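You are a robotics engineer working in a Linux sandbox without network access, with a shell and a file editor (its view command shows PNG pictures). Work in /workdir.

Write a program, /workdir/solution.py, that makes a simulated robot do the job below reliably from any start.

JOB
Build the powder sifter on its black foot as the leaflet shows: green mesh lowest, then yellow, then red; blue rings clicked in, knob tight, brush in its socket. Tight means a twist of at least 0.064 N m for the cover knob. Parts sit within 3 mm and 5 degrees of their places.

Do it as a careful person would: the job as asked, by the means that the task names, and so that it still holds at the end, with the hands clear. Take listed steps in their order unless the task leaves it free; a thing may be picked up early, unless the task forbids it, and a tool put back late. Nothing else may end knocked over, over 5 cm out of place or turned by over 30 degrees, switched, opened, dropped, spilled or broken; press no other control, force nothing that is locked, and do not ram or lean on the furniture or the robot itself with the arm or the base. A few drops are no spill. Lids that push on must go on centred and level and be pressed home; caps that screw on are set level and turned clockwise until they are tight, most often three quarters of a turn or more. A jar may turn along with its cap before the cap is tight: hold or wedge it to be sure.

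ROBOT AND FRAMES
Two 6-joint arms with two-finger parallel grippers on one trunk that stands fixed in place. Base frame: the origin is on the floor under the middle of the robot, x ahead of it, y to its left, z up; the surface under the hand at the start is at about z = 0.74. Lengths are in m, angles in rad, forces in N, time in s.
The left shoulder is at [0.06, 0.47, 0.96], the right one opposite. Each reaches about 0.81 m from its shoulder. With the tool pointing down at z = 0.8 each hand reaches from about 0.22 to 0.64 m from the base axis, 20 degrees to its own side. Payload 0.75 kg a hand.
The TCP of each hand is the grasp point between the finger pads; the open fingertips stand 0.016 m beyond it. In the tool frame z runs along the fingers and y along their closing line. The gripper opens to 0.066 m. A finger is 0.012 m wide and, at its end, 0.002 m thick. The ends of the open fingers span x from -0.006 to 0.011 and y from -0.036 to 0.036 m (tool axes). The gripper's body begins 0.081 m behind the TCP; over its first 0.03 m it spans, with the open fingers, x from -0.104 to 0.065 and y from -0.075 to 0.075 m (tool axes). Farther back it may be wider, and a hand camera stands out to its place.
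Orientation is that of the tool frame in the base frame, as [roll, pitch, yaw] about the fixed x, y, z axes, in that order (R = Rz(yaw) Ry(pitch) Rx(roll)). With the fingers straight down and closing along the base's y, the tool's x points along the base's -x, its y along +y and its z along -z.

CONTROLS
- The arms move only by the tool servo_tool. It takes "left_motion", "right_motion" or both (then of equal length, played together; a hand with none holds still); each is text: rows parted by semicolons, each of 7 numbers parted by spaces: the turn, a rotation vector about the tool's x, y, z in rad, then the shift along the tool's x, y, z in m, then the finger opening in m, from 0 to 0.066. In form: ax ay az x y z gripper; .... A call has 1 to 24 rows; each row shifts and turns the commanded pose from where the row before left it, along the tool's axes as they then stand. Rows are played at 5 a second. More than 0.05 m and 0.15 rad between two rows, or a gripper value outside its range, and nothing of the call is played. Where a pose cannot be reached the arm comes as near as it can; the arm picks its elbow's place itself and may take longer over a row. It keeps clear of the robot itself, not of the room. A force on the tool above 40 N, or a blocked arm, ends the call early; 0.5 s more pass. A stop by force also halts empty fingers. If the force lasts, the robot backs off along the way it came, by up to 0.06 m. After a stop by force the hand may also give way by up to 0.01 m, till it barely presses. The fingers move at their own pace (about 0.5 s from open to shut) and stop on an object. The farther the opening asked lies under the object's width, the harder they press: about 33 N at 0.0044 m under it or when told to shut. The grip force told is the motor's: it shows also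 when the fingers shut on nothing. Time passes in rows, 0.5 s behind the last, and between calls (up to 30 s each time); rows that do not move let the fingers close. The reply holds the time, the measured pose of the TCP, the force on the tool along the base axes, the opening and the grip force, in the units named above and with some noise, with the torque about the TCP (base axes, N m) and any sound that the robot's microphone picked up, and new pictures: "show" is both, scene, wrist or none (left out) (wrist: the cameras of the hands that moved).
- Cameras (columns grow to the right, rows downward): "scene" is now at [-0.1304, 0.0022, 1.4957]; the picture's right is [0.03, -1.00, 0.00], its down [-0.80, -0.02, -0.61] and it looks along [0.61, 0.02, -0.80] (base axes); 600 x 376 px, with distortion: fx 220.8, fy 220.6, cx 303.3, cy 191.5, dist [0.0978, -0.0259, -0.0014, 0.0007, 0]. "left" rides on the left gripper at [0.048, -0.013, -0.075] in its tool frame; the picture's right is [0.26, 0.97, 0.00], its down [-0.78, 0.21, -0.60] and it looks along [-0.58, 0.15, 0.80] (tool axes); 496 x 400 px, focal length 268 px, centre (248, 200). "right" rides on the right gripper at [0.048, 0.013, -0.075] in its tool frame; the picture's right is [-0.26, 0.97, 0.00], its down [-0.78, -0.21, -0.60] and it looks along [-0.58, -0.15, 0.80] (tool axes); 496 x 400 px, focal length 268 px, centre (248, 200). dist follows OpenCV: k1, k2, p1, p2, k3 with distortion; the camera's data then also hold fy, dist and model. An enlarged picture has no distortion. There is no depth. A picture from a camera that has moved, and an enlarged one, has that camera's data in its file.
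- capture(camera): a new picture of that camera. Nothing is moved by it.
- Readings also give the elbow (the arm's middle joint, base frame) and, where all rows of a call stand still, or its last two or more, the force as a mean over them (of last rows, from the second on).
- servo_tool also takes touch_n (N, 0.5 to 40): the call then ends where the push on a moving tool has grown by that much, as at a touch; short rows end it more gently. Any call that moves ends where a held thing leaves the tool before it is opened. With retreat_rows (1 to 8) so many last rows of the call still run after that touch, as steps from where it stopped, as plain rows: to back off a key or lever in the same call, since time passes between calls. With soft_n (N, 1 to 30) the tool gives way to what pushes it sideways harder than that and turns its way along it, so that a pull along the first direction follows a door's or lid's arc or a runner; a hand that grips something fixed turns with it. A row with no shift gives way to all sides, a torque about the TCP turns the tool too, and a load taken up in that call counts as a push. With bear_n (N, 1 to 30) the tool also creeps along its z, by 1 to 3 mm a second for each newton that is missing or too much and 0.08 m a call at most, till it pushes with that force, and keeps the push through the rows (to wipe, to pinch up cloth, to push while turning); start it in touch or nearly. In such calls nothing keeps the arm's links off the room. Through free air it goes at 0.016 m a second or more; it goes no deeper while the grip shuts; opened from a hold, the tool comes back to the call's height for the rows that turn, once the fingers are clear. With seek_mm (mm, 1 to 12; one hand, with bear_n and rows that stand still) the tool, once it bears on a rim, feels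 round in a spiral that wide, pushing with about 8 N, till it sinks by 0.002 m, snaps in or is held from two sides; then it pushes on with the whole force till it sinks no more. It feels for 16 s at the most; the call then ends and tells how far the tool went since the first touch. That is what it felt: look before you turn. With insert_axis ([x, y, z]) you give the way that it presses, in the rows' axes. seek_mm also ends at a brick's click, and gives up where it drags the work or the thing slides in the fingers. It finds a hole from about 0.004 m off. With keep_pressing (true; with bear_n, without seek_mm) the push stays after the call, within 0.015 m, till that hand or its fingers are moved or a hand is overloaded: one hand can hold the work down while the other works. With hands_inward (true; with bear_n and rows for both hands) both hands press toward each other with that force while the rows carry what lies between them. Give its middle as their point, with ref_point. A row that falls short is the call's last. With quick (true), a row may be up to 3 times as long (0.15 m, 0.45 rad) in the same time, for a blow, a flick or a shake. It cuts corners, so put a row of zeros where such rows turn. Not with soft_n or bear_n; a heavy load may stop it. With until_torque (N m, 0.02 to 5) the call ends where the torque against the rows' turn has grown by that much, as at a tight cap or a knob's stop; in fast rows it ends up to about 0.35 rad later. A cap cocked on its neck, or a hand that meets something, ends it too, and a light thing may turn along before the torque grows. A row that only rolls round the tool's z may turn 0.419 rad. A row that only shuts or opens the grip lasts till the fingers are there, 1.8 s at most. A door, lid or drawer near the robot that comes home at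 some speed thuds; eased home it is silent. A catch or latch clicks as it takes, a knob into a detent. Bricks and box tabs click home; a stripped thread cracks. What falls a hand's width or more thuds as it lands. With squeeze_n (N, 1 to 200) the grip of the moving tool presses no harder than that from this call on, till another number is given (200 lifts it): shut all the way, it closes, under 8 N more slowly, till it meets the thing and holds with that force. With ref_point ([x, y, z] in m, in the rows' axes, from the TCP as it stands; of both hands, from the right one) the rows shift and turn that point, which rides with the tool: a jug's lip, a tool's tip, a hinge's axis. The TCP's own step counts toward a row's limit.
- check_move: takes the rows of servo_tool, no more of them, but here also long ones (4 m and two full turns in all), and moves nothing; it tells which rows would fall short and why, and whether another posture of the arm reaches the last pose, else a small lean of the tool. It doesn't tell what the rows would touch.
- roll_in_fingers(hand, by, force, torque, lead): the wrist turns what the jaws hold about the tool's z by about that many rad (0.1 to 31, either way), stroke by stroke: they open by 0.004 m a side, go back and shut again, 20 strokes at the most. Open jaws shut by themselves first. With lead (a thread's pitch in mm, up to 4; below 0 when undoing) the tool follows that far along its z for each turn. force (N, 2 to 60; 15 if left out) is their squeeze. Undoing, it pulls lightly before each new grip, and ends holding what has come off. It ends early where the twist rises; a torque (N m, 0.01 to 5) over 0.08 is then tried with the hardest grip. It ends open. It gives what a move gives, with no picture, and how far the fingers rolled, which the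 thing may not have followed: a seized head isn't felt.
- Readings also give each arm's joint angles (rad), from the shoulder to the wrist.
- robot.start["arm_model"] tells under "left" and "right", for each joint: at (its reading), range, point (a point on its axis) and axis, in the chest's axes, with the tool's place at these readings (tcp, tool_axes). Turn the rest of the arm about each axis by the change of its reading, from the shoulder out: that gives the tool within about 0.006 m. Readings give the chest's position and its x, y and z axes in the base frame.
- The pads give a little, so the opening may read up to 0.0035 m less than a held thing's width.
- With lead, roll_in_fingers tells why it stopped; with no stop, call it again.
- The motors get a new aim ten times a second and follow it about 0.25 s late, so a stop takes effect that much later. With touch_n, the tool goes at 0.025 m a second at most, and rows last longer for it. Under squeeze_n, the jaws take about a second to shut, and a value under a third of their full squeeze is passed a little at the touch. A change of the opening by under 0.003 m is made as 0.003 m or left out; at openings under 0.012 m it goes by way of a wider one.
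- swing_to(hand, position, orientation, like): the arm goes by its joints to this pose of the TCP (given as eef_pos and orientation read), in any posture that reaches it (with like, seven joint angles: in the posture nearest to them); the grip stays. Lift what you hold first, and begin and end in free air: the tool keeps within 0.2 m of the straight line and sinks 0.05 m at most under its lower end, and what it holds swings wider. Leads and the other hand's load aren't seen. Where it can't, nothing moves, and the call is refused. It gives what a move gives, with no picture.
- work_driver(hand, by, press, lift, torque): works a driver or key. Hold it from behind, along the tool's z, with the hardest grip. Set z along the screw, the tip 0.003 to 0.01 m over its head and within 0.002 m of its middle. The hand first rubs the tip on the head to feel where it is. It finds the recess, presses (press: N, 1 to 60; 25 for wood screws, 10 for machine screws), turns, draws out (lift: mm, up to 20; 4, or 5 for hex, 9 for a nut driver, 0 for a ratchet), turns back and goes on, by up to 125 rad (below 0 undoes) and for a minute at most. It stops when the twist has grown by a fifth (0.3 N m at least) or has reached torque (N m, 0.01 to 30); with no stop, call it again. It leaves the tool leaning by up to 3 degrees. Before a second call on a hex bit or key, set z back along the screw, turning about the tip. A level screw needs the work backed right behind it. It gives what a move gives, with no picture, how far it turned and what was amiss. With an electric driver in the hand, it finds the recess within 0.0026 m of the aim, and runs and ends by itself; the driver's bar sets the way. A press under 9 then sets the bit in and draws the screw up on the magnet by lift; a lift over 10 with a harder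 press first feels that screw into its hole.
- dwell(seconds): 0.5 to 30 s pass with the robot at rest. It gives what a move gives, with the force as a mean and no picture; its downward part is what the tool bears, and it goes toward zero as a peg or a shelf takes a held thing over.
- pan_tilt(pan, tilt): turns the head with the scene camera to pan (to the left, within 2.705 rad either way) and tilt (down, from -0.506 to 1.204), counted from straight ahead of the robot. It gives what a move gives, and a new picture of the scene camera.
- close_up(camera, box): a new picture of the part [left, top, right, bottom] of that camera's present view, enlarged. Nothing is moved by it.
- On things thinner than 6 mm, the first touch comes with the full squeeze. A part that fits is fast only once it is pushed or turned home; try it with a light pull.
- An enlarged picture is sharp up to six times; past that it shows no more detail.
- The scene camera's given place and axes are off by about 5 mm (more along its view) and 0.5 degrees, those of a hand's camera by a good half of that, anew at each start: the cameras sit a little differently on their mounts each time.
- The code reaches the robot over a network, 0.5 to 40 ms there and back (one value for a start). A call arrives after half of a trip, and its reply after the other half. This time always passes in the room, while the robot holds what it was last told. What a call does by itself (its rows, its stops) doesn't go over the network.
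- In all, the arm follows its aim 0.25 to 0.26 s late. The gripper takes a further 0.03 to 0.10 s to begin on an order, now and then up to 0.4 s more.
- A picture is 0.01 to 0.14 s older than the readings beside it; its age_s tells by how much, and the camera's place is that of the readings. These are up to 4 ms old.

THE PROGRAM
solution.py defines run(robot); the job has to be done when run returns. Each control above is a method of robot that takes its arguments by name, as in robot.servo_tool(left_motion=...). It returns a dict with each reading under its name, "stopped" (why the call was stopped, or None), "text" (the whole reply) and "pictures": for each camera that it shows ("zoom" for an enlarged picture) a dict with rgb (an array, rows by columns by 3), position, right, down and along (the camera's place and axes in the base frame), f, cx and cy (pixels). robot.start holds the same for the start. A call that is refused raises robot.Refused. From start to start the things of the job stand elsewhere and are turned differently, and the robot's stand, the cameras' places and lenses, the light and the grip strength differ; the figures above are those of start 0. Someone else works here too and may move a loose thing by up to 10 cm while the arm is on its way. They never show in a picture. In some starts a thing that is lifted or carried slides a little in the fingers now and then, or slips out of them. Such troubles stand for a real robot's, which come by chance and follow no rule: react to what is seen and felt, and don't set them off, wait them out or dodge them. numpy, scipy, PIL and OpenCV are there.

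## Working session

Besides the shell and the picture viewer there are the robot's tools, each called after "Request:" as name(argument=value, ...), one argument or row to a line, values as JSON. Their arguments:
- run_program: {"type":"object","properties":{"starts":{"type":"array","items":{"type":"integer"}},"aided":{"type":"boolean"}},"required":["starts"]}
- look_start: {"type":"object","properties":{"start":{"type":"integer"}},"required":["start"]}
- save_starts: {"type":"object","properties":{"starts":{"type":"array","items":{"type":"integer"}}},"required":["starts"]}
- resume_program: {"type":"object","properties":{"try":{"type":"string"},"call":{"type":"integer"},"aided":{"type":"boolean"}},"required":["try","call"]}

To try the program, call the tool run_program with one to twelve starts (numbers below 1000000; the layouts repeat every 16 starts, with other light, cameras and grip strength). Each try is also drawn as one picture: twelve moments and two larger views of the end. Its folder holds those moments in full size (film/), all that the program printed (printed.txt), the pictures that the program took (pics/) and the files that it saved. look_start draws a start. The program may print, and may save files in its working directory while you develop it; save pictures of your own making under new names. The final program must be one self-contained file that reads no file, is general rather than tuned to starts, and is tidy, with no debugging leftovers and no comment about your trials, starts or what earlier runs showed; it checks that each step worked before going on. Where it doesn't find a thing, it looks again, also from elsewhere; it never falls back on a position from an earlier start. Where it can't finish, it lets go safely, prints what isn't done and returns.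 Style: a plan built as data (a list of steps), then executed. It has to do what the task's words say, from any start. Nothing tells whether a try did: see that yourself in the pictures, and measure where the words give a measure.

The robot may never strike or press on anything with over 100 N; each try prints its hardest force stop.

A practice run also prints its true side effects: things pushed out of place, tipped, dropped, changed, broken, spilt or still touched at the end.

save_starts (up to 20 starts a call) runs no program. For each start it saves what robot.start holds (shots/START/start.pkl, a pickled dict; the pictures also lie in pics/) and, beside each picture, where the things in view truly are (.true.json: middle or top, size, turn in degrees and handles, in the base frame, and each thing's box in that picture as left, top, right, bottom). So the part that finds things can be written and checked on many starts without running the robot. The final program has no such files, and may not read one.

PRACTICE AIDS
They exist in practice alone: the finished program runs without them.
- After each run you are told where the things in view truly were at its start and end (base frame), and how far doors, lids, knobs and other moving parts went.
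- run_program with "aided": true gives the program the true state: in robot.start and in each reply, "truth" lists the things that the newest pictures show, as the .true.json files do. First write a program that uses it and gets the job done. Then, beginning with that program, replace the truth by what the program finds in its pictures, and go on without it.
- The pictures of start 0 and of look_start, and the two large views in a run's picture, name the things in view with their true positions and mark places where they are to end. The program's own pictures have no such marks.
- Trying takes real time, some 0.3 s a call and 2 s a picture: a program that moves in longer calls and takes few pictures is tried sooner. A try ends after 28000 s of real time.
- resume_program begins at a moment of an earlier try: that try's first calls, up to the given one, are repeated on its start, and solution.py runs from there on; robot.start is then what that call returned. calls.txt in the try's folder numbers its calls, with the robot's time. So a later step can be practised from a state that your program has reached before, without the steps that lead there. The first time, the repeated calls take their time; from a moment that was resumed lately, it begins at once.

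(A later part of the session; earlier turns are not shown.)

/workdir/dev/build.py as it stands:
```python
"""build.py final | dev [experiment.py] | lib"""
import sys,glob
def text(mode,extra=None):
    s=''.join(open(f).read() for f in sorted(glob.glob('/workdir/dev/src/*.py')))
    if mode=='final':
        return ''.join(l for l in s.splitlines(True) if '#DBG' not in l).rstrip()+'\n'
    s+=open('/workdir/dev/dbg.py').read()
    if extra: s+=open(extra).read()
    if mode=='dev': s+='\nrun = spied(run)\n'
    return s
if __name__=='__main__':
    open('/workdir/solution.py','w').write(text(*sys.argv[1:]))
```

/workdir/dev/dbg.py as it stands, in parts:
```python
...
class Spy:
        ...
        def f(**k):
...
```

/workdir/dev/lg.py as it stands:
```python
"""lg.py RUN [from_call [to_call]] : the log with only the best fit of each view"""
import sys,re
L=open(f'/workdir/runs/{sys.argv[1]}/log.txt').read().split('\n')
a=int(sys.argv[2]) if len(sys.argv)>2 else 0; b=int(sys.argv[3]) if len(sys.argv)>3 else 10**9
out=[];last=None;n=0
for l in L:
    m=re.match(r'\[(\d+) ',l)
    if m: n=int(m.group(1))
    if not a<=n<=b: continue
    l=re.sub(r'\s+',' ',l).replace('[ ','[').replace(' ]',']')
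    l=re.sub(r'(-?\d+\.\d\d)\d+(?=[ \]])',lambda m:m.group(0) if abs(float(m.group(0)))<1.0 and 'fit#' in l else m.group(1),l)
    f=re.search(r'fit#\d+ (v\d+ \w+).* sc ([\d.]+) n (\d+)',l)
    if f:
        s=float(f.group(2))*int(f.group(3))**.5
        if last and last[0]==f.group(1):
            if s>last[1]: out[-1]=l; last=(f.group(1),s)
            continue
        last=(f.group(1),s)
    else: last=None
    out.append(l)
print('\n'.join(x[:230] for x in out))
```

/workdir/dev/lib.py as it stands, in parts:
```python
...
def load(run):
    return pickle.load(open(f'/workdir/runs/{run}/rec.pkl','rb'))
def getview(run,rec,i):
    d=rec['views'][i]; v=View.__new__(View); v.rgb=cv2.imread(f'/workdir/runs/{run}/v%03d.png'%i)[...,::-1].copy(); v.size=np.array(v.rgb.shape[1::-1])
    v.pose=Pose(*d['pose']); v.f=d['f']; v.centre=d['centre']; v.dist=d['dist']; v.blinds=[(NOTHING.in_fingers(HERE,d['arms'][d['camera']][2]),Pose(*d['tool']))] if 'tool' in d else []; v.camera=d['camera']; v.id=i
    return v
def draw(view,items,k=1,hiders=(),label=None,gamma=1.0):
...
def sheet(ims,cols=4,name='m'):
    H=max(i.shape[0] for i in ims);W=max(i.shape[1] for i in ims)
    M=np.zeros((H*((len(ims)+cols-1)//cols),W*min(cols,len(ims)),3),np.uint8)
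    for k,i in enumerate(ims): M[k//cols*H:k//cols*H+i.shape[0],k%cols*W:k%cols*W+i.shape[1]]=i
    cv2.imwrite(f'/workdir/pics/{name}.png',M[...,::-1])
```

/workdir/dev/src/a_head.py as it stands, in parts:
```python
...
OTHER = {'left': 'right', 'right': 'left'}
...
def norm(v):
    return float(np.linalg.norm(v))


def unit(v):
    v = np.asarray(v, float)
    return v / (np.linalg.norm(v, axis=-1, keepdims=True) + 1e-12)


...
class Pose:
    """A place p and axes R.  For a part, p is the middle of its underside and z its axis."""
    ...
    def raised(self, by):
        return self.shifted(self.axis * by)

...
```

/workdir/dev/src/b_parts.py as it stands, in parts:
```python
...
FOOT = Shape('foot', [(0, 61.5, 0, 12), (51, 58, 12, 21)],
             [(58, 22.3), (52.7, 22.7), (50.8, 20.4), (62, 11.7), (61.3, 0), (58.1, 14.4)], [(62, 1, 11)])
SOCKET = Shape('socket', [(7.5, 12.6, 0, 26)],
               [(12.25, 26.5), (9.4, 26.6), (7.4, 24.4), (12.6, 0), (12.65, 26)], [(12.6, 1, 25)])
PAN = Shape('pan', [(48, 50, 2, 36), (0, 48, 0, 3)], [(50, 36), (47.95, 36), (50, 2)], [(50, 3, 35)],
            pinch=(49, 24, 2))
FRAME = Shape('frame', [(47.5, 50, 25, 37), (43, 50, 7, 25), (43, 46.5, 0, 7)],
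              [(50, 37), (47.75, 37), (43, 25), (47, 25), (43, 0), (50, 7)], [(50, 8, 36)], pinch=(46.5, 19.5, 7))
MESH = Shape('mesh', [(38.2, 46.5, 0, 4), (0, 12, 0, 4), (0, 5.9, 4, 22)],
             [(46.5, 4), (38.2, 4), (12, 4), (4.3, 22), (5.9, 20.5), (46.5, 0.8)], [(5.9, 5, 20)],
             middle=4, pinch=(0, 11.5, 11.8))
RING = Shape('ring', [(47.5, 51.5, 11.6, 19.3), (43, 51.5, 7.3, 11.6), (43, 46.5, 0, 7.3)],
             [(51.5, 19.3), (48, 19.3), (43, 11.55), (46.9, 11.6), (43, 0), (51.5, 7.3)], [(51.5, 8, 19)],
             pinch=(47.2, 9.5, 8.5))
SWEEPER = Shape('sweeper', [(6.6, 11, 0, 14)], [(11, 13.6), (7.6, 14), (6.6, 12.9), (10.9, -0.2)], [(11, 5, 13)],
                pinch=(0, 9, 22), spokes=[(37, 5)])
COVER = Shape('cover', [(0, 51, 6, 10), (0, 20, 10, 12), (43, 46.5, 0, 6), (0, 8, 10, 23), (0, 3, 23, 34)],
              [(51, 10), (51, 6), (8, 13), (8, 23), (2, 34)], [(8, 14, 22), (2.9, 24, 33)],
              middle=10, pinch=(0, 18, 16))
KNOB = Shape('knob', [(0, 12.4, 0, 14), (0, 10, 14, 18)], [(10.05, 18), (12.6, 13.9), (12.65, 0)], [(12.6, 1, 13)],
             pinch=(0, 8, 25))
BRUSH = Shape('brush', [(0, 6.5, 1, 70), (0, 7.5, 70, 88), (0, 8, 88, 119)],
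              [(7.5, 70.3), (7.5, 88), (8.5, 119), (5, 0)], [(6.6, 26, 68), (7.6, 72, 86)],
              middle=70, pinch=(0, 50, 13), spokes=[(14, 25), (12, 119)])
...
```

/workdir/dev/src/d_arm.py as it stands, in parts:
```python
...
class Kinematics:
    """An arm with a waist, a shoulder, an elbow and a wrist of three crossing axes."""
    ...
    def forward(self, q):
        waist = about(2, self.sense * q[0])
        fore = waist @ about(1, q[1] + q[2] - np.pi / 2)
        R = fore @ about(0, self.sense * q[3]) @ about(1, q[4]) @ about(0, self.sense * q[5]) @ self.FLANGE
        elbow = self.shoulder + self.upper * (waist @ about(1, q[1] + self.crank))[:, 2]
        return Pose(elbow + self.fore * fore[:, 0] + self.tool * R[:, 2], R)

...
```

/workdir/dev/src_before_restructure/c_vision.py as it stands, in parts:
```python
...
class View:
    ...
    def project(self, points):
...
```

```bash
cd /workdir/dev; cat lib.py; cat > t16.py <<'E'
import sys,pickle,numpy as np
np.set_printoptions(precision=3,suppress=True,linewidth=200)
R=pickle.load(open(f'/workdir/runs/{sys.argv[1]}/rec.pkl','rb'))
a,b=int(sys.argv[2]),int(sys.argv[3])
for r in R['arm']:
    if a<=r['call']<=b: print(r['call'],r['side'],r['kind'],'p',r['pose'][0],'z',r['pose'][1][:,2],'q',r['q'],'f',r['force'],'w %.1f'%(r['width']*1e3),r['stopped'] or '')
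E
python t16.py 017_start2 430 460; python t16.py 017_start0 478 487;  python t16.py 017_start8 258 267; python t16.py 017_start8 297 305; python t16.py 017_start8 745 753
```

```text
import sys; sys.path.insert(0,'/workdir/dev')
import build as _b
exec(compile(_b.text('lib'),'lib_src','exec'))
def load(run):
    return pickle.load(open(f'/workdir/runs/{run}/rec.pkl','rb'))
def getview(run,rec,i):
    d=rec['views'][i]; v=View.__new__(View); v.rgb=cv2.imread(f'/workdir/runs/{run}/v%03d.png'%i)[...,::-1].copy(); v.size=np.array(v.rgb.shape[1::-1])
    v.pose=Pose(*d['pose']); v.f=d['f']; v.centre=d['centre']; v.dist=d['dist']; v.blinds=[(NOTHING.in_fingers(HERE,d['arms'][d['camera']][2]),Pose(*d['tool']))] if 'tool' in d else []; v.camera=d['camera']; v.id=i
    return v
def draw(view,items,k=1,hiders=(),label=None,gamma=1.0):
    im=cv2.resize(view.rgb,None,fx=k,fy=k,interpolation=cv2.INTER_CUBIC)
    if gamma!=1: im=(255*(im/255.)**gamma).astype(np.uint8)
    for j,(shape,pose) in enumerate(items):
        for u in view.project(outline(shape,pose,view,hiders)[0]):
            x,y=int(round((u[0]+.5)*k-.5)),int(round((u[1]+.5)*k-.5))
            im[max(y,0):y+2,max(x,0):x+2]=[(255,0,255),(0,255,255),(255,255,0),(0,255,0)][j%4]
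    if getattr(view,'camera','hand')!='scene': im=im[::-1,::-1].copy()
    if label: cv2.putText(im,label,(4,14),0,0.5,(0,255,0),1)
    return im
def sheet(ims,cols=4,name='m'):
    H=max(i.shape[0] for i in ims);W=max(i.shape[1] for i in ims)
    M=np.zeros((H*((len(ims)+cols-1)//cols),W*min(cols,len(ims)),3),np.uint8)
    for k,i in enumerate(ims): M[k//cols*H:k//cols*H+i.shape[0],k%cols*W:k%cols*W+i.shape[1]]=i
    cv2.imwrite(f'/workdir/pics/{name}.png',M[...,::-1])
430 left servo p [0.552 0.033 0.909] z [ 0.543 -0.203 -0.815] q [ 0.801  0.799  0.955 -0.337  0.846  0.492] f [ 5.1 -4.6  2.6] w 19.2 
431 left servo p [0.553 0.032 0.95 ] z [ 0.546 -0.203 -0.813] q [ 0.803  0.784  0.85  -0.312  0.96   0.454] f [ 2.1 -1.7 -5.2] w 19.2 
432 left swing p [0.455 0.075 0.959] z [ 0.523 -0.245 -0.816] q [ 0.873  0.382  1.508 -0.38   0.717  0.651] f [  7.8 -10.1  -0.9] w 19.2 
434 right swing p [ 0.355 -0.298  0.857] z [-0.146  0.38  -0.913] q [ 0.29   0.197  2.119  0.531  0.932 -1.955] f [ 8.  2. -3.] w 66.1 
435 right servo p [ 0.354 -0.298  0.857] z [-0.144  0.381 -0.913] q [ 0.29   0.194  2.122  0.531  0.929 -1.955] f [ 8.4  2.5 -2.1] w 33.9 
437 right swing p [ 0.347 -0.228  0.825] z [ 0.564 -0.065 -0.823] q [ 0.97   0.264  2.26   2.054 -0.602 -1.059] f [2.5 0.1 2.5] w 33.9 
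438 right servo p [ 0.347 -0.229  0.808] z [ 0.568 -0.072 -0.82 ] q [ 0.976  0.319  2.265  1.969 -0.586 -0.948] f [1.2 0.6 2.5] w 33.9 
440 right servo p [ 0.346 -0.236  0.798] z [ 0.562 -0.096 -0.821] q [ 0.97   0.344  2.278  1.943 -0.59  -0.939] f [1.7 1.4 3. ] w 33.9 
442 right servo p [ 0.344 -0.236  0.78 ] z [ 0.562 -0.098 -0.821] q [ 0.976  0.401  2.278  1.868 -0.574 -0.845] f [0.3 0.  2.6] w 33.9 
444 right servo p [ 0.343 -0.236  0.776] z [ 0.562 -0.096 -0.821] q [ 0.976  0.417  2.278  1.841 -0.569 -0.819] f [0.  0.1 3.4] w 33.9 
445 right servo p [ 0.343 -0.236  0.775] z [ 0.56  -0.095 -0.823] q [ 0.976  0.417  2.278  1.845 -0.565 -0.826] f [-1.7 -2.4  3.4] w 10.5 
446 right servo p [ 0.341 -0.24   0.804] z [ 0.552 -0.105 -0.827] q [ 0.974  0.314  2.286  1.998 -0.602 -1.004] f [ 3.1  3.4 -6.4] w 10.5 
447 left swing p [0.364 0.47  1.123] z [ 0.512  0.    -0.859] q [ 0.    -0.511  1.936  0.     1.18   0.   ] f [ 5.6 -0.7  2.6] w 19.2 
450 right servo p [ 0.345 -0.237  0.851] z [ 0.568 -0.096 -0.817] q [ 0.974  0.182  2.262  2.149 -0.675 -1.192] f [ 0.8 -1.  -6.2] w 10.5 
453 right servo p [ 0.351 -0.23   0.899] z [ 0.589 -0.074 -0.805] q [ 0.974  0.07   2.21   2.258 -0.754 -1.335] f [ 0.1 -1.  -7. ] w 10.5 
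456 right servo p [ 0.354 -0.225  0.949] z [ 0.603 -0.053 -0.796] q [ 0.974 -0.026  2.133  2.361 -0.85  -1.482] f [ 0.3 -1.5 -6. ] w 10.5 
479 left servo p [0.366 0.288 0.783] z [ 0.18  -0.685 -0.706] q [ 0.166  0.428  2.393  1.649  0.703 -2.681] f [-3.7  1.3  4.9] w 29.2 
480 left servo p [0.367 0.288 0.782] z [ 0.184 -0.685 -0.705] q [ 0.164  0.429  2.391  1.658  0.705 -2.683] f [-4.3  2.   7.7] w 5.8 
481 left servo p [0.364 0.29  0.812] z [ 0.18  -0.683 -0.708] q [ 0.159  0.314  2.407  1.525  0.702 -2.524] f [ 4.5 -1.4 -6.8] w 5.4 
482 right swing p [ 0.364 -0.47   1.123] z [ 0.507  0.001 -0.862] q [ 0.    -0.506  1.929  0.002  1.187 -0.003] f [6.4 0.9 3.2] w 34.6 
484 left swing p [0.362 0.469 1.116] z [ 0.493 -0.    -0.87 ] q [ 0.003 -0.508  1.95  -0.002  1.185 -0.003] f [ 1.8  0.3 -5.7] w 5.0 
485 left swing p [ 0.411 -0.004  0.965] z [ 0.596 -0.399 -0.697] q [ 1.038  0.421  1.508 -0.627  0.555  0.876] f [-4.5  7.1  0. ] w 5.0 
486 right swing p [ 0.428 -0.219  1.018] z [ 0.203  0.559 -0.804] q [ 0.403  0.023  1.819  0.578  0.92  -1.091] f [-6.7 -3.  -2. ] w 34.6 
487 right servo p [ 0.429 -0.218  1.018] z [ 0.207  0.564 -0.8  ] q [ 0.403  0.024  1.817  0.585  0.913 -1.098] f [-3.  -2.4  0.1] w 65.9 
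258 left servo p [0.438 0.18  0.786] z [-0.546 -0.487 -0.682] q [ 0.377  0.932  1.236  0.717  1.459 -2.265] f [-9.1  3.3  4. ] w 28.9 
259 left servo p [0.439 0.179 0.786] z [-0.545 -0.491 -0.68 ] q [ 0.377  0.934  1.234  0.721  1.457 -2.26 ] f [-6.6  2.7  3.8] w 7.2 
260 left servo p [0.437 0.18  0.813] z [-0.554 -0.486 -0.677] q [ 0.377  0.878  1.248  0.716  1.499 -2.225] f [11.4 -4.3 -6.3] w 6.8 
261 right swing p [ 0.365 -0.469  1.123] z [ 0.509  0.002 -0.861] q [ 0.002 -0.508  1.932  0.002  1.183 -0.003] f [5.8 0.4 2.9] w 33.8 
262 left swing p [0.432 0.183 0.86 ] z [-0.573 -0.474 -0.669] q [ 0.377  0.792  1.244  0.709  1.59  -2.143] f [ 1.3 -0.7 -6.4] w 6.8 
264 left swing p [0.362 0.47  1.117] z [ 0.495 -0.001 -0.869] q [ 0.    -0.51   1.948  0.002  1.185 -0.003] f [ 1.3  0.9 -5.1] w 6.8 
265 left swing p [0.501 0.078 0.918] z [ 0.663 -0.27  -0.698] q [ 0.833  0.485  1.571 -0.773  0.459  1.038] f [-5.   6.9  1. ] w 6.8 
266 right swing p [ 0.571 -0.127  0.981] z [-0.006  0.599 -0.801] q [ 0.412  0.815  0.693  0.595  1.386 -1.213] f [-16.1  -5.5  -3.5] w 33.8 
267 right servo p [ 0.571 -0.126  0.98 ] z [-0.008  0.602 -0.798] q [ 0.412  0.82   0.689  0.599  1.386 -1.213] f [1.1 0.8 1.3] w 65.7 
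297 right servo p [ 0.436 -0.402  0.768] z [ 0.12  -0.657 -0.744] q [ 0.515  0.658  1.866 -0.801  1.07   2.48 ] f [-3.9 -2.4  4.1] w 33.8 
298 right servo p [ 0.437 -0.401  0.767] z [ 0.124 -0.654 -0.746] q [ 0.515  0.658  1.866 -0.803  1.065  2.482] f [-2.  -0.3  4.1] w 10.6 
299 right servo p [ 0.432 -0.403  0.797] z [ 0.112 -0.654 -0.748] q [ 0.515  0.576  1.885 -0.77   1.115  2.417] f [ 6.2  2.7 -6.9] w 10.6 
300 right swing p [ 0.427 -0.405  0.867] z [ 0.089 -0.664 -0.742] q [ 0.515  0.41   1.874 -0.71   1.269  2.264] f [-0.4  0.6 -5.7] w 10.6 
302 left swing p [0.364 0.469 1.123] z [ 0.506 -0.    -0.863] q [ 0.003 -0.508  1.93  -0.002  1.189  0.   ] f [ 6.  -1.7  2.2] w 19.0 
303 right swing p [ 0.363 -0.47   1.117] z [ 0.493 -0.002 -0.87 ] q [ 0.002 -0.506  1.946 -0.003  1.185  0.003] f [ 1.7  0.  -4.8] w 10.6 
304 right swing p [ 0.502 -0.11   0.951] z [ 0.543  0.475 -0.693] q [ 0.67   0.346  1.684  0.115  0.311 -0.14 ] f [-6.4 -5.5  1.1] w 10.6 
305 left swing p [0.547 0.14  1.014] z [ 0.087 -0.592 -0.801] q [ 0.424  0.586  0.995  0.564  1.232 -1.112] f [-11.7   5.2  -2.6] w 19.0 
746 left servo p [0.645 0.389 0.815] z [ 0.108 -0.648 -0.754] q [-0.086  1.002  0.929  0.761  1.251 -1.71 ] f [-10.8  -0.7   2.4] w 35.0 
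747 left servo p [0.646 0.389 0.815] z [ 0.111 -0.647 -0.755] q [-0.086  1.004  0.925  0.761  1.25  -1.71 ] f [-12.6  -0.5   2.6] w 12.5 
748 left servo p [0.649 0.39  0.861] z [ 0.113 -0.648 -0.753] q [-0.086  0.948  0.878  0.742  1.321 -1.641] f [ 2.7 -0.2 -5.5] w 12.5 
750 right swing p [ 0.365 -0.469  1.122] z [ 0.512  0.002 -0.859] q [ 0.003 -0.51   1.937  0.002  1.178 -0.002] f [5.6 0.5 2.9] w 36.9 
751 left swing p [0.364 0.47  1.122] z [ 0.509 -0.001 -0.861] q [-0.002 -0.508  1.934  0.002  1.183 -0.003] f [5.5 0.4 2.6] w 12.5 
752 left swing p [0.382 0.033 0.906] z [ 0.626 -0.191 -0.756] q [ 1.114  0.449  1.637 -0.829  0.705  1.379] f [-4.1  5.8  2. ] w 12.5 
753 right swing p [ 0.524 -0.157  0.968] z [-0.156  0.574 -0.804] q [ 0.382  0.675  0.99   0.639  1.424 -1.543] f [-13.3  -5.3  -1.2] w 36.9 
```

```bash
cd /workdir/dev; cat > t17.py <<'E'
from lib import *
def models(run):
    st=pickle.load(open(f'/workdir/runs/{run}/state00.pkl','rb'))
    return {s:Kinematics(st['model'][s],np.array([0,0,.96])) for s in OTHER}
def stats(m,a,b):
    P=np.array([m.forward(q).p for q in np.linspace(a,b,40)])
    d=unit(P[-1]-P[0]); t=np.clip((P-P[0])@d,0,norm(P[-1]-P[0]))
    off=np.linalg.norm(P-P[0]-t[:,None]*d,axis=1).max()
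    off2=np.linalg.norm(P-np.linspace(P[0],P[-1],40),axis=1).max()
    return off,off2,min(P[0,2],P[-1,2])-P[:,2].min(),abs(b-a).max()
rows=[]
for run in ['017_start0','017_start2','017_start6','017_start8']:
    R=load(run);M=models(run);last={}
    for r in R['arm']:
        if r['kind']=='swing' and r['side'] in last and r['qa'] is not None: rows.append(stats(M[r['side']],last[r['side']],r['q']))
        last[r['side']]=r['q']
rows=np.array(rows); print(len(rows)); 
for k in range(4): print(np.sort(rows[:,k])[::-1][:12])
M=models('017_start2')
print(stats(M['right'],np.array([0.974,-0.026,2.133,2.361,-0.85,-1.482]),np.array([0,-.51,1.936,0,1.18,0])))
print(stats(M['right'],np.array([0.974,0.314,2.286,1.998,-0.602,-1.004]),np.array([0,-.51,1.936,0,1.18,0])))
print(stats(M['left'],np.array([0.159,0.314,2.407,1.525,0.702,-2.524]),np.array([1.038,0.421,1.508,-0.627,0.555,0.876])))
print(stats(M['left'],np.array([0.377,0.792,1.244,0.709,1.59,-2.143]),np.array([0.833,0.485,1.571,-0.773,0.459,1.038])))
print(stats(M['right'],np.array([0.515,0.41,1.874,-0.71,1.269,2.264]),np.array([0.67,0.346,1.684,0.115,0.311,-0.14])))
print(stats(M['left'],np.array([-0.086,0.948,0.878,0.742,1.321,-1.641]),np.array([1.114,0.449,1.637,-0.829,0.705,1.379])))
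print(M['left'].limits)
E
python t17.py
```

```text
506
[0.1259 0.1177 0.1152 0.1107 0.1089 0.1085 0.1063 0.105  0.1012 0.1005 0.1002 0.0993]
[0.1358 0.1271 0.1268 0.126  0.1176 0.1146 0.1142 0.1127 0.1099 0.1097 0.1073 0.1062]
[0.0298 0.0182 0.0155 0.0137 0.0129 0.0114 0.01   0.0099 0.0074 0.0051 0.0046 0.0045]
[4.391 4.308 4.168 3.587 3.27  3.199 3.159 3.133 3.089 2.955 2.916 2.869]
(np.float64(0.19432461843982435), np.float64(0.195841687653224), np.float64(0.0), np.float64(2.361))
(np.float64(0.17939483526220049), np.float64(0.18160943575605026), np.float64(0.0), np.float64(1.998))
(np.float64(0.038825449681103665), np.float64(0.07858595353950537), np.float64(0.0009007878746295495), np.float64(3.4))
(np.float64(0.05896954470270845), np.float64(0.08325942579535524), np.float64(0.03754017951169031), np.float64(3.181))
(np.float64(0.049147528202941396), np.float64(0.04934373619160843), np.float64(0.0161499500803155), np.float64(2.404))
(np.float64(0.047536233117515383), np.float64(0.04982102368566111), np.float64(0.024431811391594116), np.float64(3.02))
[[-3.0543  3.0543]
 [-1.8151  1.2217]
 [ 0.0349  3.1067]
 [-3.0543  3.0543]
 [-1.8326  2.1991]
 [-3.0543  3.0543]]
```

```bash
cd /workdir/dev; python lg.py 017_start0 182 282 | grep -v 'fit#' | cut -c1-170
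```

```text
[182 213s] STEP 4 sweeper
[182 213s] choice 0.36500783874616044
[182 213s] plan right lean 12 [0.28 -0.08 0.75] True
[189 222s] miss [-3.94 -3.09 -4.36] q [1.14 0.50 1.79 -0.32 0.72 1.20]
[191 225s] miss [-1.13 0.56 -0.19] q [1.14 0.50 1.81 -0.32 0.71 1.20]
[194 228s] at grasp [0.32 -2.60 -1.31] [-1.9 -4. 3.6]
[195 229s] width 0.0194
[205 237s] gap [2.61 5.96 -54.07] tilt [2.96 -0.97] [-10.2 -8.2 -1.2] w 19.4
[210 241s] gap [-3.90 -2.47 -30.73] tilt [-0.10 -0.21] [-0.5 0.6 3.1] w 19.4
[213 244s] gap [0.22 -0.35 -23.94] tilt [-0.59 -0.10] [1.2 2.5 4.3] w 19.4
[216 246s] gap [-1.47 -1.63 -19.39] tilt [-0.84 -0.33] [-4.7 -4.8 8.7] w 19.4
[219 247s] gap [-2.29 -1.23 -18.70] tilt [-0.70 -0.06] [1.2 2.2 15.8] w 19.4
[222 248s] gap [-2.80 -1.83 -18.68] tilt [-0.40 -0.13] [2.8 2.4 18.4] w 19.4
[225 249s] gap [0.75 2.03 -18.89] tilt [0.50 0.81] [-3.9 -2.8 -3.5] w 19.4
[228 253s] gap [-4.26 -3.41 -43.92] tilt [-1.16 -1.09] [-0.2 -0.3 3.2] w 19.4
[231 256s] gap [-0.38 0.57 -23.14] tilt [-0.00 -0.15] [0.5 0.9 3.3] w 19.4
[234 258s] gap [-1.92 0.32 -18.65] tilt [-0.60 -0.34] [-0.3 -1.2 10.3] w 19.4
[237 259s] gap [-2.77 -0.39 -18.81] tilt [-0.67 -0.59] [-1.8 -0.6 13.1] w 19.4
[240 260s] gap [-1.69 0.35 -23.03] tilt [-0.18 -0.04] [-1.2 -0.8 -3.9] w 19.4
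[243 263s] gap [-3.00 -6.24 -46.44] tilt [-1.49 -1.58] [0.6 0. 3.4] w 19.4
[246 267s] gap [-1.03 0.98 -21.31] tilt [-0.01 -0.02] [2. 1.6 4.7] w 19.4
[249 270s] gap [-1.51 -1.74 -23.65] tilt [-0.56 -0.32] [0. 0.3 3.9] w 19.4
[252 273s] gap [2.25 1.90 -20.41] tilt [0.45 0.22] [0.4 0. 3.6] w 19.4
[255 277s] gap [-0.05 0.77 -21.51] tilt [0.42 -0.23] [2.8 1.5 3.7] w 19.4
[258 278s] gap [-2.24 -0.48 -18.16] tilt [-0.17 -0.36] [1.4 1.1 7.1] w 19.4
[261 279s] gap [-3.31 -2.05 -18.63] tilt [-0.33 -0.75] [3.6 3.2 14.9] w 19.4
[264 281s] gap [-1.07 0.46 -21.46] tilt [0.43 0.02] [-0.2 -0.7 -6.9] w 19.4
[267 284s] gap [-2.70 -7.73 -49.88] tilt [-1.75 -1.88] [2.4 2.8 3.1] w 19.4
[270 288s] gap [-0.60 2.36 -19.98] tilt [0.12 0.37] [-1.1 -0.9 2.4] w 19.4
[273 291s] gap [-0.96 -0.03 -23.72] tilt [-0.30 -0.22] [0.8 1.9 3.4] w 19.4
[276 292s] gap [-3.02 -0.17 -18.15] tilt [-0.67 -0.37] [2.1 3.2 10.5] w 19.4
[279 294s] gap [-3.36 -1.00 -18.58] tilt [-0.69 -0.66] [3.3 3.8 15.1] w 19.4
[280 295s] SETBACK the sweeper catches on the mesh
```

```bash
cd /workdir/dev; python lg.py 017_start0 590 668 | cut -c1-170
```

```text
[592 661s] STEP 12 sweeper
[592 661s] choice 3.8247705041895355
[592 661s] plan left lean 46 [0.45 0.35 0.75] True
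[595 664s] fit#444 v251 sweeper p [0.455 0.3448 0.7464] d [3.9 -6.9 -3.2] ax [3.6 23.3] sc 0.63 n 183 err 0.40 0.60
[595 664s] choice 3.824770504189542
[595 664s] plan left lean 46 [0.45 0.34 0.74] True
[597 667s] fit#447 v252 sweeper p [0.4621 0.3453 0.7504] d [0.6 -0.6 0.5] ax [1.2 24.1] sc 0.60 n 187 err 0.45 0.37
[600 672s] fit#450 v253 sweeper p [0.4592 0.3439 0.7494] d [-0.1 -0.4 0.6] ax [1.6 24.2] sc 0.62 n 365 err 0.11 0.16
[600 672s] miss [-0.84 -3.47 -1.63] q [0.46 0.45 1.97 -0.66 0.68 2.18]
[602 675s] fit#453 v254 sweeper p [0.4593 0.3438 0.749] d [0.1 -0.1 -0.5] ax [1.7 24.1] sc 0.59 n 368 err 0.11 0.15
[602 675s] miss [-0.47 -0.14 -0.26] q [0.46 0.46 1.97 -0.67 0.67 2.17]
[604 676s] fit#456 v255 sweeper p [0.4597 0.3437 0.7486] d [0.4 -0.2 -0.4] ax [1.6 24.2] sc 0.48 n 365 err 0.10 0.13
[605 678s] at grasp [-0.30 -1.17 -0.26] [-5.8 3.8 3.6]
[606 679s] width 0.0205
[611 686s] fit#458 v256 ring p [0.4895 -0.1093 0.906] d [0.6 0.5 0.1] ax [0.1 0.1] sc 0.72 n 487 err 0.24 0.12
[612 686s] fit#461 v257 ring p [0.4869 -0.1072 0.9092] d [-0.1 -0.2 0.1] ax [0. 0.] sc 0.70 n 568 err 0.15 0.07
[613 686s] fit#462 v258 mesh p [0.4869 -0.1068 0.9044] d [-0.1 0.2 -0.] ax [0. 0.] sc 0.58 n 167 err 0.19 0.07
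[616 689s] fit#463 v259 mesh p [0.4852 -0.1022 0.9162] d [-4.6 5. 9.8] ax [-3.4 -0.5] sc 0.39 n 166 err 0.70 0.39
[617 689s] fit#466 v259 sweeper p [0.495 -0.1142 0.9523] d [2.7 -2.3 -0.6] ax [3.4 -0.5] sc 0.31 n 180 err 0.19 0.84
[617 689s] gap [-7.96 7.24 -43.92] tilt [3.36 -0.46] [-7.1 10.4 -0.3] w 20.5
[619 692s] fit#469 v261 mesh p [0.4872 -0.1082 0.912] d [-1.7 1.7 3.2] ax [1.8 -0.5] sc 0.39 n 184 err 0.19 0.27
[620 692s] fit#470 v261 sweeper p [0.485 -0.1033 0.9324] d [-2.2 1.9 0.7] ax [-2. 1.4] sc 0.31 n 270 err 0.11 0.47
[621 692s] fit#471 v263 mesh p [0.4873 -0.107 0.9045] d [-0.1 1.2 -1.6] ax [0.1 -0.1] sc 0.43 n 141 err 0.40 0.48
[622 692s] fit#474 v263 sweeper p [0.486 -0.1048 0.9318] d [-0.9 0.3 0.2] ax [-1. 1.8] sc 0.33 n 179 err 0.21 0.91
[622 692s] gap [0.99 -2.13 -23.35] tilt [-1.00 1.76] [-6.4 9.3 -0.2] w 20.5
[624 696s] fit#475 v265 mesh p [0.4875 -0.1073 0.9041] d [-0.8 1.3 -3.4] ax [0.1 0.1] sc 0.39 n 167 err 0.22 0.33
[625 696s] fit#477 v265 sweeper p [0.4867 -0.1058 0.9307] d [-0.5 0.6 0.3] ax [0.1 0.6] sc 0.30 n 265 err 0.11 0.55
[626 696s] fit#479 v267 mesh p [0.4854 -0.1063 0.8954] d [2. -3.1 -1.2] ax [-0.8 -0.6] sc 0.45 n 150 err 0.54 0.39
[627 696s] fit#481 v267 sweeper p [0.4901 -0.1071 0.9393] d [0.7 -0.4 -0.2] ax [0.8 0.9] sc 0.36 n 179 err 0.20 0.79
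[627 696s] gap [-3.03 0.09 -30.87] tilt [0.77 0.92] [3.3 -3.9 3.3] w 20.5
[629 700s] fit#484 v269 mesh p [0.4882 -0.1076 0.9132] d [2. 5.5 3.7] ax [0.8 0.6] sc 0.43 n 158 err 0.18 0.27
[630 700s] fit#485 v269 sweeper p [0.4845 -0.1048 0.9246] d [-1.3 1.2 0.5] ax [-2. -0.7] sc 0.31 n 271 err 0.11 0.50
[631 700s] fit#486 v271 mesh p [0.4873 -0.1072 0.9046] d [0. 0.9 -1.6] ax [0.1 -0.2] sc 0.49 n 105 err 0.59 0.69
[632 700s] fit#489 v271 sweeper p [0.483 -0.1034 0.9248] d [-2.4 2.2 0.9] ax [-1.7 -1.2] sc 0.34 n 179 err 0.18 0.77
[632 700s] gap [3.98 -3.57 -16.37] tilt [-1.66 -1.22] [2.4 -1.2 4.2] w 20.5
[634 704s] fit#491 v273 mesh p [0.4876 -0.1071 0.8937] d [1.1 -4.6 -5.6] ax [-0.4 -0.3] sc 0.39 n 171 err 0.36 0.29
[635 704s] fit#492 v273 sweeper p [0.4875 -0.1067 0.9384] d [0.6 -0.4 -0.2] ax [-0.3 -0.9] sc 0.30 n 263 err 0.11 0.51
[636 704s] fit#494 v275 mesh p [0.4869 -0.1069 0.9051] d [-4.1 4.9 -7.3] ax [0. -0.1] sc 0.41 n 157 err 0.45 0.39
[637 704s] fit#496 v275 sweeper p [0.4872 -0.1064 0.9379] d [0.1 -0.1 -0.] ax [1.2 -0.1] sc 0.32 n 179 err 0.20 0.85
[637 704s] gap [-0.20 -0.60 -29.47] tilt [1.19 -0.13] [2.7 -3. 4.3] w 20.5
[639 706s] fit#497 v277 mesh p [0.4864 -0.1069 0.9118] d [-2.3 2.8 2.4] ax [0.3 0.7] sc 0.46 n 129 err 0.17 0.31
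[640 706s] fit#499 v277 sweeper p [0.4906 -0.1108 0.9166] d [3.9 -3. -1.4] ax [-1.4 0.] sc 0.25 n 258 err 0.13 0.59
[641 706s] fit#501 v279 mesh p [0.4834 -0.1048 0.8974] d [-2.9 -2.2 -0.6] ax [-2.6 1.1] sc 0.44 n 110 err 0.88 0.42
[642 706s] fit#503 v279 sweeper p [0.4919 -0.1113 0.9244] d [0.6 -0.8 -0.4] ax [3.2 -1.] sc 0.34 n 171 err 0.18 0.82
[642 706s] gap [-4.90 4.31 -15.97] tilt [3.24 -0.97] [1.6 -2.3 3.1] w 20.5
[644 707s] fit#505 v281 mesh p [0.4865 -0.1072 0.9017] d [0.3 -1.6 -0.1] ax [0.1 0.1] sc 0.28 n 159 err 0.53 0.41
[645 707s] fit#507 v281 sweeper p [0.4905 -0.1114 0.9174] d [-0.2 -1.7 -1.2] ax [5.9 -1.6] sc 0.26 n 248 err 0.13 0.56
[646 707s] fit#509 v283 mesh p [0.4872 -0.1071 0.9043] d [0.1 -1.1 0.8] ax [-0.1 0.1] sc 0.38 n 115 err 0.62 0.51
[647 707s] fit#511 v283 sweeper p [0.492 -0.1107 0.9181] d [1.5 -1.1 -0.6] ax [2.5 -1.] sc 0.38 n 170 err 0.17 0.77
[647 707s] gap [-5.00 3.70 -9.68] tilt [2.54 -1.02] [9.6 -14.1 4.] w 20.5
[649 709s] fit#512 v285 mesh p [0.4864 -0.1062 0.9049] d [-2.7 -2.6 2.] ax [0.3 -0.] sc 0.33 n 131 err 0.54 0.42
[650 709s] fit#514 v285 sweeper p [0.4913 -0.1099 0.9182] d [-0.2 0.3 0.2] ax [1.4 -0.2] sc 0.31 n 258 err 0.12 0.50
[651 709s] fit#516 v287 mesh p [0.487 -0.107 0.9044] d [-0.8 -1.8 1.1] ax [-0.1 0.] sc 0.38 n 115 err 0.65 0.53
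[652 709s] fit#518 v287 sweeper p [0.4943 -0.1129 0.9169] d [2.7 -2.8 -1.2] ax [1.6 0.4] sc 0.40 n 163 err 0.18 0.84
[652 709s] gap [-7.22 5.97 -8.48] tilt [1.61 0.37] [10.5 -14.8 5.6] w 20.5
[654 710s] fit#519 v289 mesh p [0.4935 -0.1048 0.9011] d [2.2 -2.4 -3.1] ax [1.4 -0.7] sc 0.27 n 146 err 0.53 0.51
[655 710s] fit#521 v290 sweeper p [0.4971 -0.113 0.9155] d [-1. -1. -2.5] ax [2.1 1.9] sc 0.24 n 159 err 1.14 0.71
[656 710s] fit#525 v291 mesh p [0.4884 -0.1071 0.9144] d [-4. 2.9 0.2] ax [2.6 -1.] sc 0.35 n 148 err 0.26 0.37
[657 710s] fit#526 v291 sweeper p [0.4882 -0.1101 0.9073] d [-2.2 0.2 0.] ax [0.6 2.] sc 0.40 n 105 err 0.19 1.00
[657 710s] gap [-1.21 3.09 1.10] tilt [0.62 1.95] [11.1 -13.7 6.9] w 20.5
[661 716s] fit#528 v293 sweeper p [0.4814 -0.1078 0.9108] d [-0.6 -2.9 2.] ax [3.6 -0.9] sc 0.24 n 206 err 0.85 0.76
[661 716s] SEATED sweeper [-5.66 -0.87 2.36] [3.55 -0.86] 0.23936615905373199
[662 716s] fit#531 v294 sweeper p [0.4943 -0.1126 0.9144] d [0.9 -14.4 -7.6] ax [8. 11.7] sc 0.35 n 99 err 2.39 1.16
[662 716s] SEATED sweeper [7.24 -5.67 6.00] [7.99 11.68] 0.3467276528481021
[662 716s] STEP 13 cover
[662 716s] choice 4.048131035165518
[662 716s] plan left lean 46 [0.54 0.15 0.75] True
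[665 719s] fit#533 v295 cover p [0.5525 0.1495 0.7541] d [0.1 0.6 -0.2] ax [-1.1 -1.3] sc 0.48 n 246 err 0.30 0.28
[668 724s] fit#536 v296 cover p [0.5499 0.1467 0.7536] d [-2. -0. 0.7] ax [-1.1 -1.2] sc 0.49 n 156 err 0.30 0.21
[668 724s] miss [-6.07 -0.91 -6.96] q [0.74 0.7 1.58 -1.27 0.52 1.74]
```

```bash
cd /workdir/dev; python lg.py 017_start0 200 220 | cut -c1-170; cat t2.py
```

```text
[200 234s] fit#187 v79 ring p [0.4855 -0.104 0.8239] d [0.4 1.4 1.3] ax [0.1 -0.4] sc 0.62 n 506 err 0.19 0.08
[201 234s] fit#189 v80 mesh p [0.4862 -0.105 0.8203] d [-0.8 2. -0.1] ax [-0. -0.] sc 0.44 n 183 err 0.21 0.07
[204 237s] fit#190 v81 mesh p [0.494 -0.107 0.8226] d [0.1 0.4 -0.4] ax [-2.1 1.6] sc 0.58 n 131 err 0.42 0.93
[205 237s] fit#193 v81 sweeper p [0.4844 -0.1129 0.8785] d [2.7 -4.3 2.] ax [3. -1.] sc 0.38 n 155 err 0.22 0.79
[205 237s] gap [2.61 5.96 -54.07] tilt [2.96 -0.97] [-10.2 -8.2 -1.2] w 19.4
[207 241s] fit#194 v83 mesh p [0.4854 -0.1062 0.8206] d [-0.5 0.1 0.7] ax [-0.3 0.2] sc 0.46 n 181 err 0.17 0.36
[208 241s] fit#196 v83 sweeper p [0.4908 -0.102 0.8567] d [-0.1 2.3 0.9] ax [-1. -0.4] sc 0.31 n 243 err 0.12 0.50
[209 241s] fit#197 v85 mesh p [0.4871 -0.1068 0.821] d [0.1 0.1 0.6] ax [0.1 -0.] sc 0.59 n 124 err 0.29 0.66
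[210 241s] fit#200 v85 sweeper p [0.4909 -0.1045 0.8551] d [0.1 -0. -0.1] ax [-0.1 -0.2] sc 0.35 n 154 err 0.23 0.82
[210 241s] gap [-3.90 -2.47 -30.73] tilt [-0.10 -0.21] [-0.5 0.6 3.1] w 19.4
[212 244s] fit#201 v87 mesh p [0.4866 -0.1064 0.8205] d [-0.1 -0.4 0.1] ax [0.3 -0.1] sc 0.46 n 150 err 0.20 0.62
[213 244s] fit#203 v87 sweeper p [0.4868 -0.1066 0.8483] d [-0.1 0.5 0.1] ax [-0.6 -0.1] sc 0.36 n 229 err 0.11 0.51
[213 244s] gap [0.22 -0.35 -23.94] tilt [-0.59 -0.10] [1.2 2.5 4.3] w 19.4
[215 246s] fit#204 v89 mesh p [0.4873 -0.1067 0.8202] d [-0.5 -0.1 -0.7] ax [-0.2 0.] sc 0.48 n 138 err 0.19 0.67
[216 246s] fit#205 v89 sweeper p [0.4885 -0.1053 0.8438] d [0.1 0.2 -0.2] ax [-0.8 -0.3] sc 0.34 n 223 err 0.14 0.55
[216 246s] gap [-1.47 -1.63 -19.39] tilt [-0.84 -0.33] [-4.7 -4.8 8.7] w 19.4
[218 247s] fit#206 v91 mesh p [0.4876 -0.1064 0.82] d [0.2 -0.7 -0.9] ax [0.2 0.] sc 0.48 n 136 err 0.19 0.68
[219 247s] fit#207 v91 sweeper p [0.4893 -0.1057 0.8431] d [0.7 -0.6 -0.6] ax [-0.7 -0.1] sc 0.38 n 217 err 0.13 0.52
[219 247s] gap [-2.29 -1.23 -18.70] tilt [-0.70 -0.06] [1.2 2.2 15.8] w 19.4
from lib import *
run=sys.argv[1]; rec=load(run)
S={s.name:s for s in (PAN,FRAME,RING,MESH,SWEEPER,COVER,KNOB)}
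ims=[]
for i in map(int,sys.argv[2].split(',')):
    v=getview(run,rec,i)
    fs=[f for f in rec['fits'] if f['view']==i and f['shape'] in S]
    items=[]
    if fs and len(sys.argv)>3:
        f=max(fs,key=lambda f:f['score']); items=[(S[f['shape']],Pose(*f['pose']))]
    ims.append(draw(v,items,label='v%d'%i))
sheet(ims,3)
```

```bash
cd /workdir/dev; cat > t18.py <<'E'
from lib import *
run=sys.argv[1]; rec=load(run)
S={s.name:s for s in (FOOT,SOCKET,PAN,FRAME,RING,MESH,SWEEPER,COVER,KNOB,BRUSH)}
ims=[]
for i in map(int,sys.argv[2].split(',')):
    v=getview(run,rec,i); ims.append(draw(v,[],label='v%d'%i))
sheet(ims,int(sys.argv[3]) if len(sys.argv)>3 else 3)
E
python t18.py 017_start0 86,87,88,89,90,91 2
```

```text
(no output)
```

View /workdir/pics/m.png

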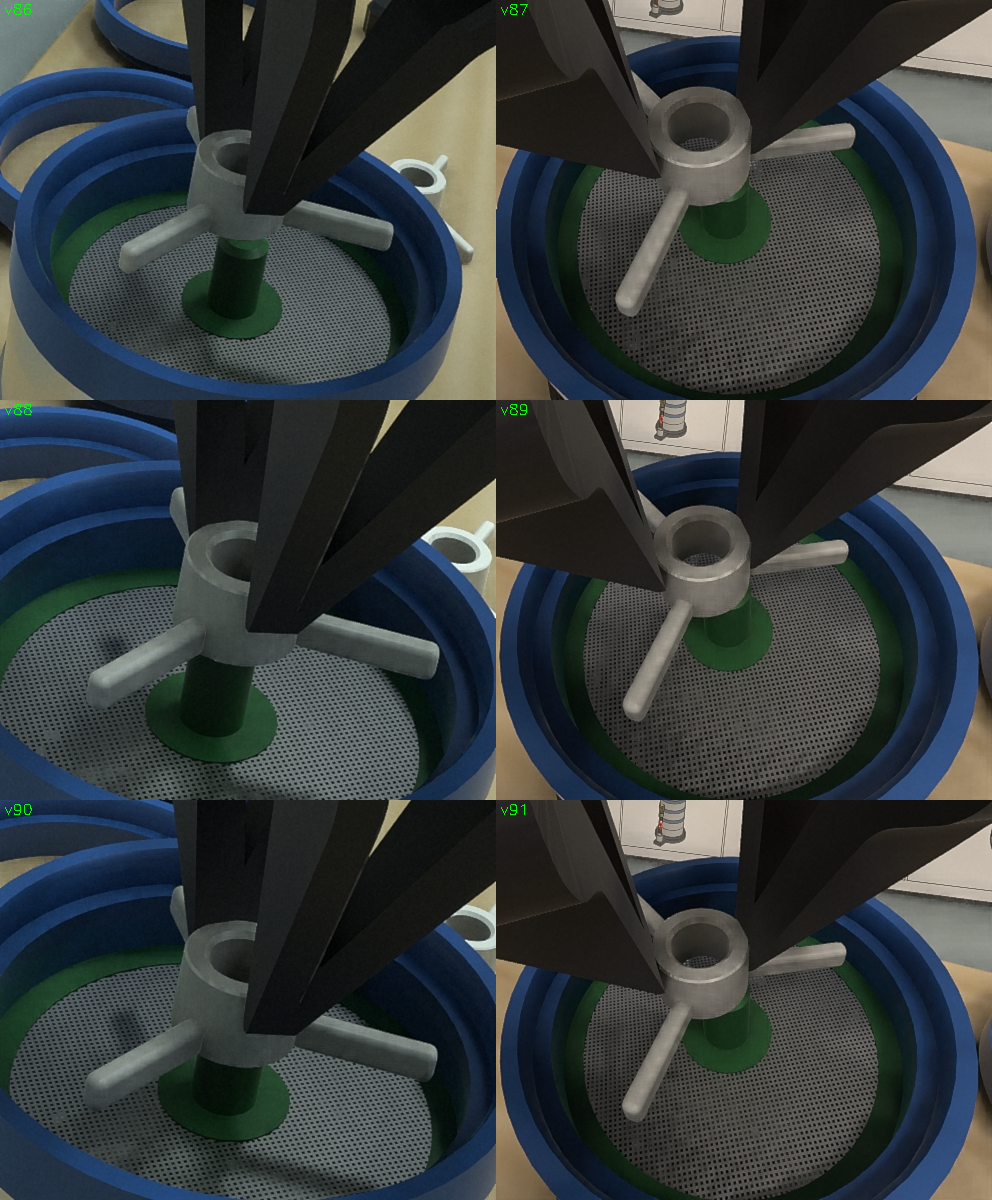

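```bash
cd /workdir/dev; cat > t19.py <<'E'
from lib import *
run=sys.argv[1]; rec=load(run)
S={s.name:s for s in (FOOT,SOCKET,PAN,FRAME,RING,MESH,SWEEPER,COVER,KNOB,BRUSH)}
ims=[]
for spec in sys.argv[2].split(','):
    i,fi=map(int,spec.split(':'))
    v=getview(run,rec,i); f=rec['fits'][fi]
    sh=S[f['shape']]; P=Pose(*f['pose'])
    items=[(sh,P)]+[(S[n],Pose(*p)) for n,p in f['hiders'] if n=='mesh'][-1:]
    k=3
    im=draw(v,items,k=k)
    c=v.project(P.raised(sh.middle*.3).p); c=((v.size-1-c)*k).astype(int); h=250
    im=np.pad(im,((h,h),(h,h),(0,0)))[c[1]:c[1]+2*h,c[0]:c[0]+2*h].copy()
    cv2.putText(im,spec,(4,14),0,0.5,(0,255,0),1); ims.append(im)
sheet(ims,int(sys.argv[3]) if len(sys.argv)>3 else 2)
E
python t19.py 017_start0 86:203,87:203,88:205,89:205
```

```text
(no output)
```

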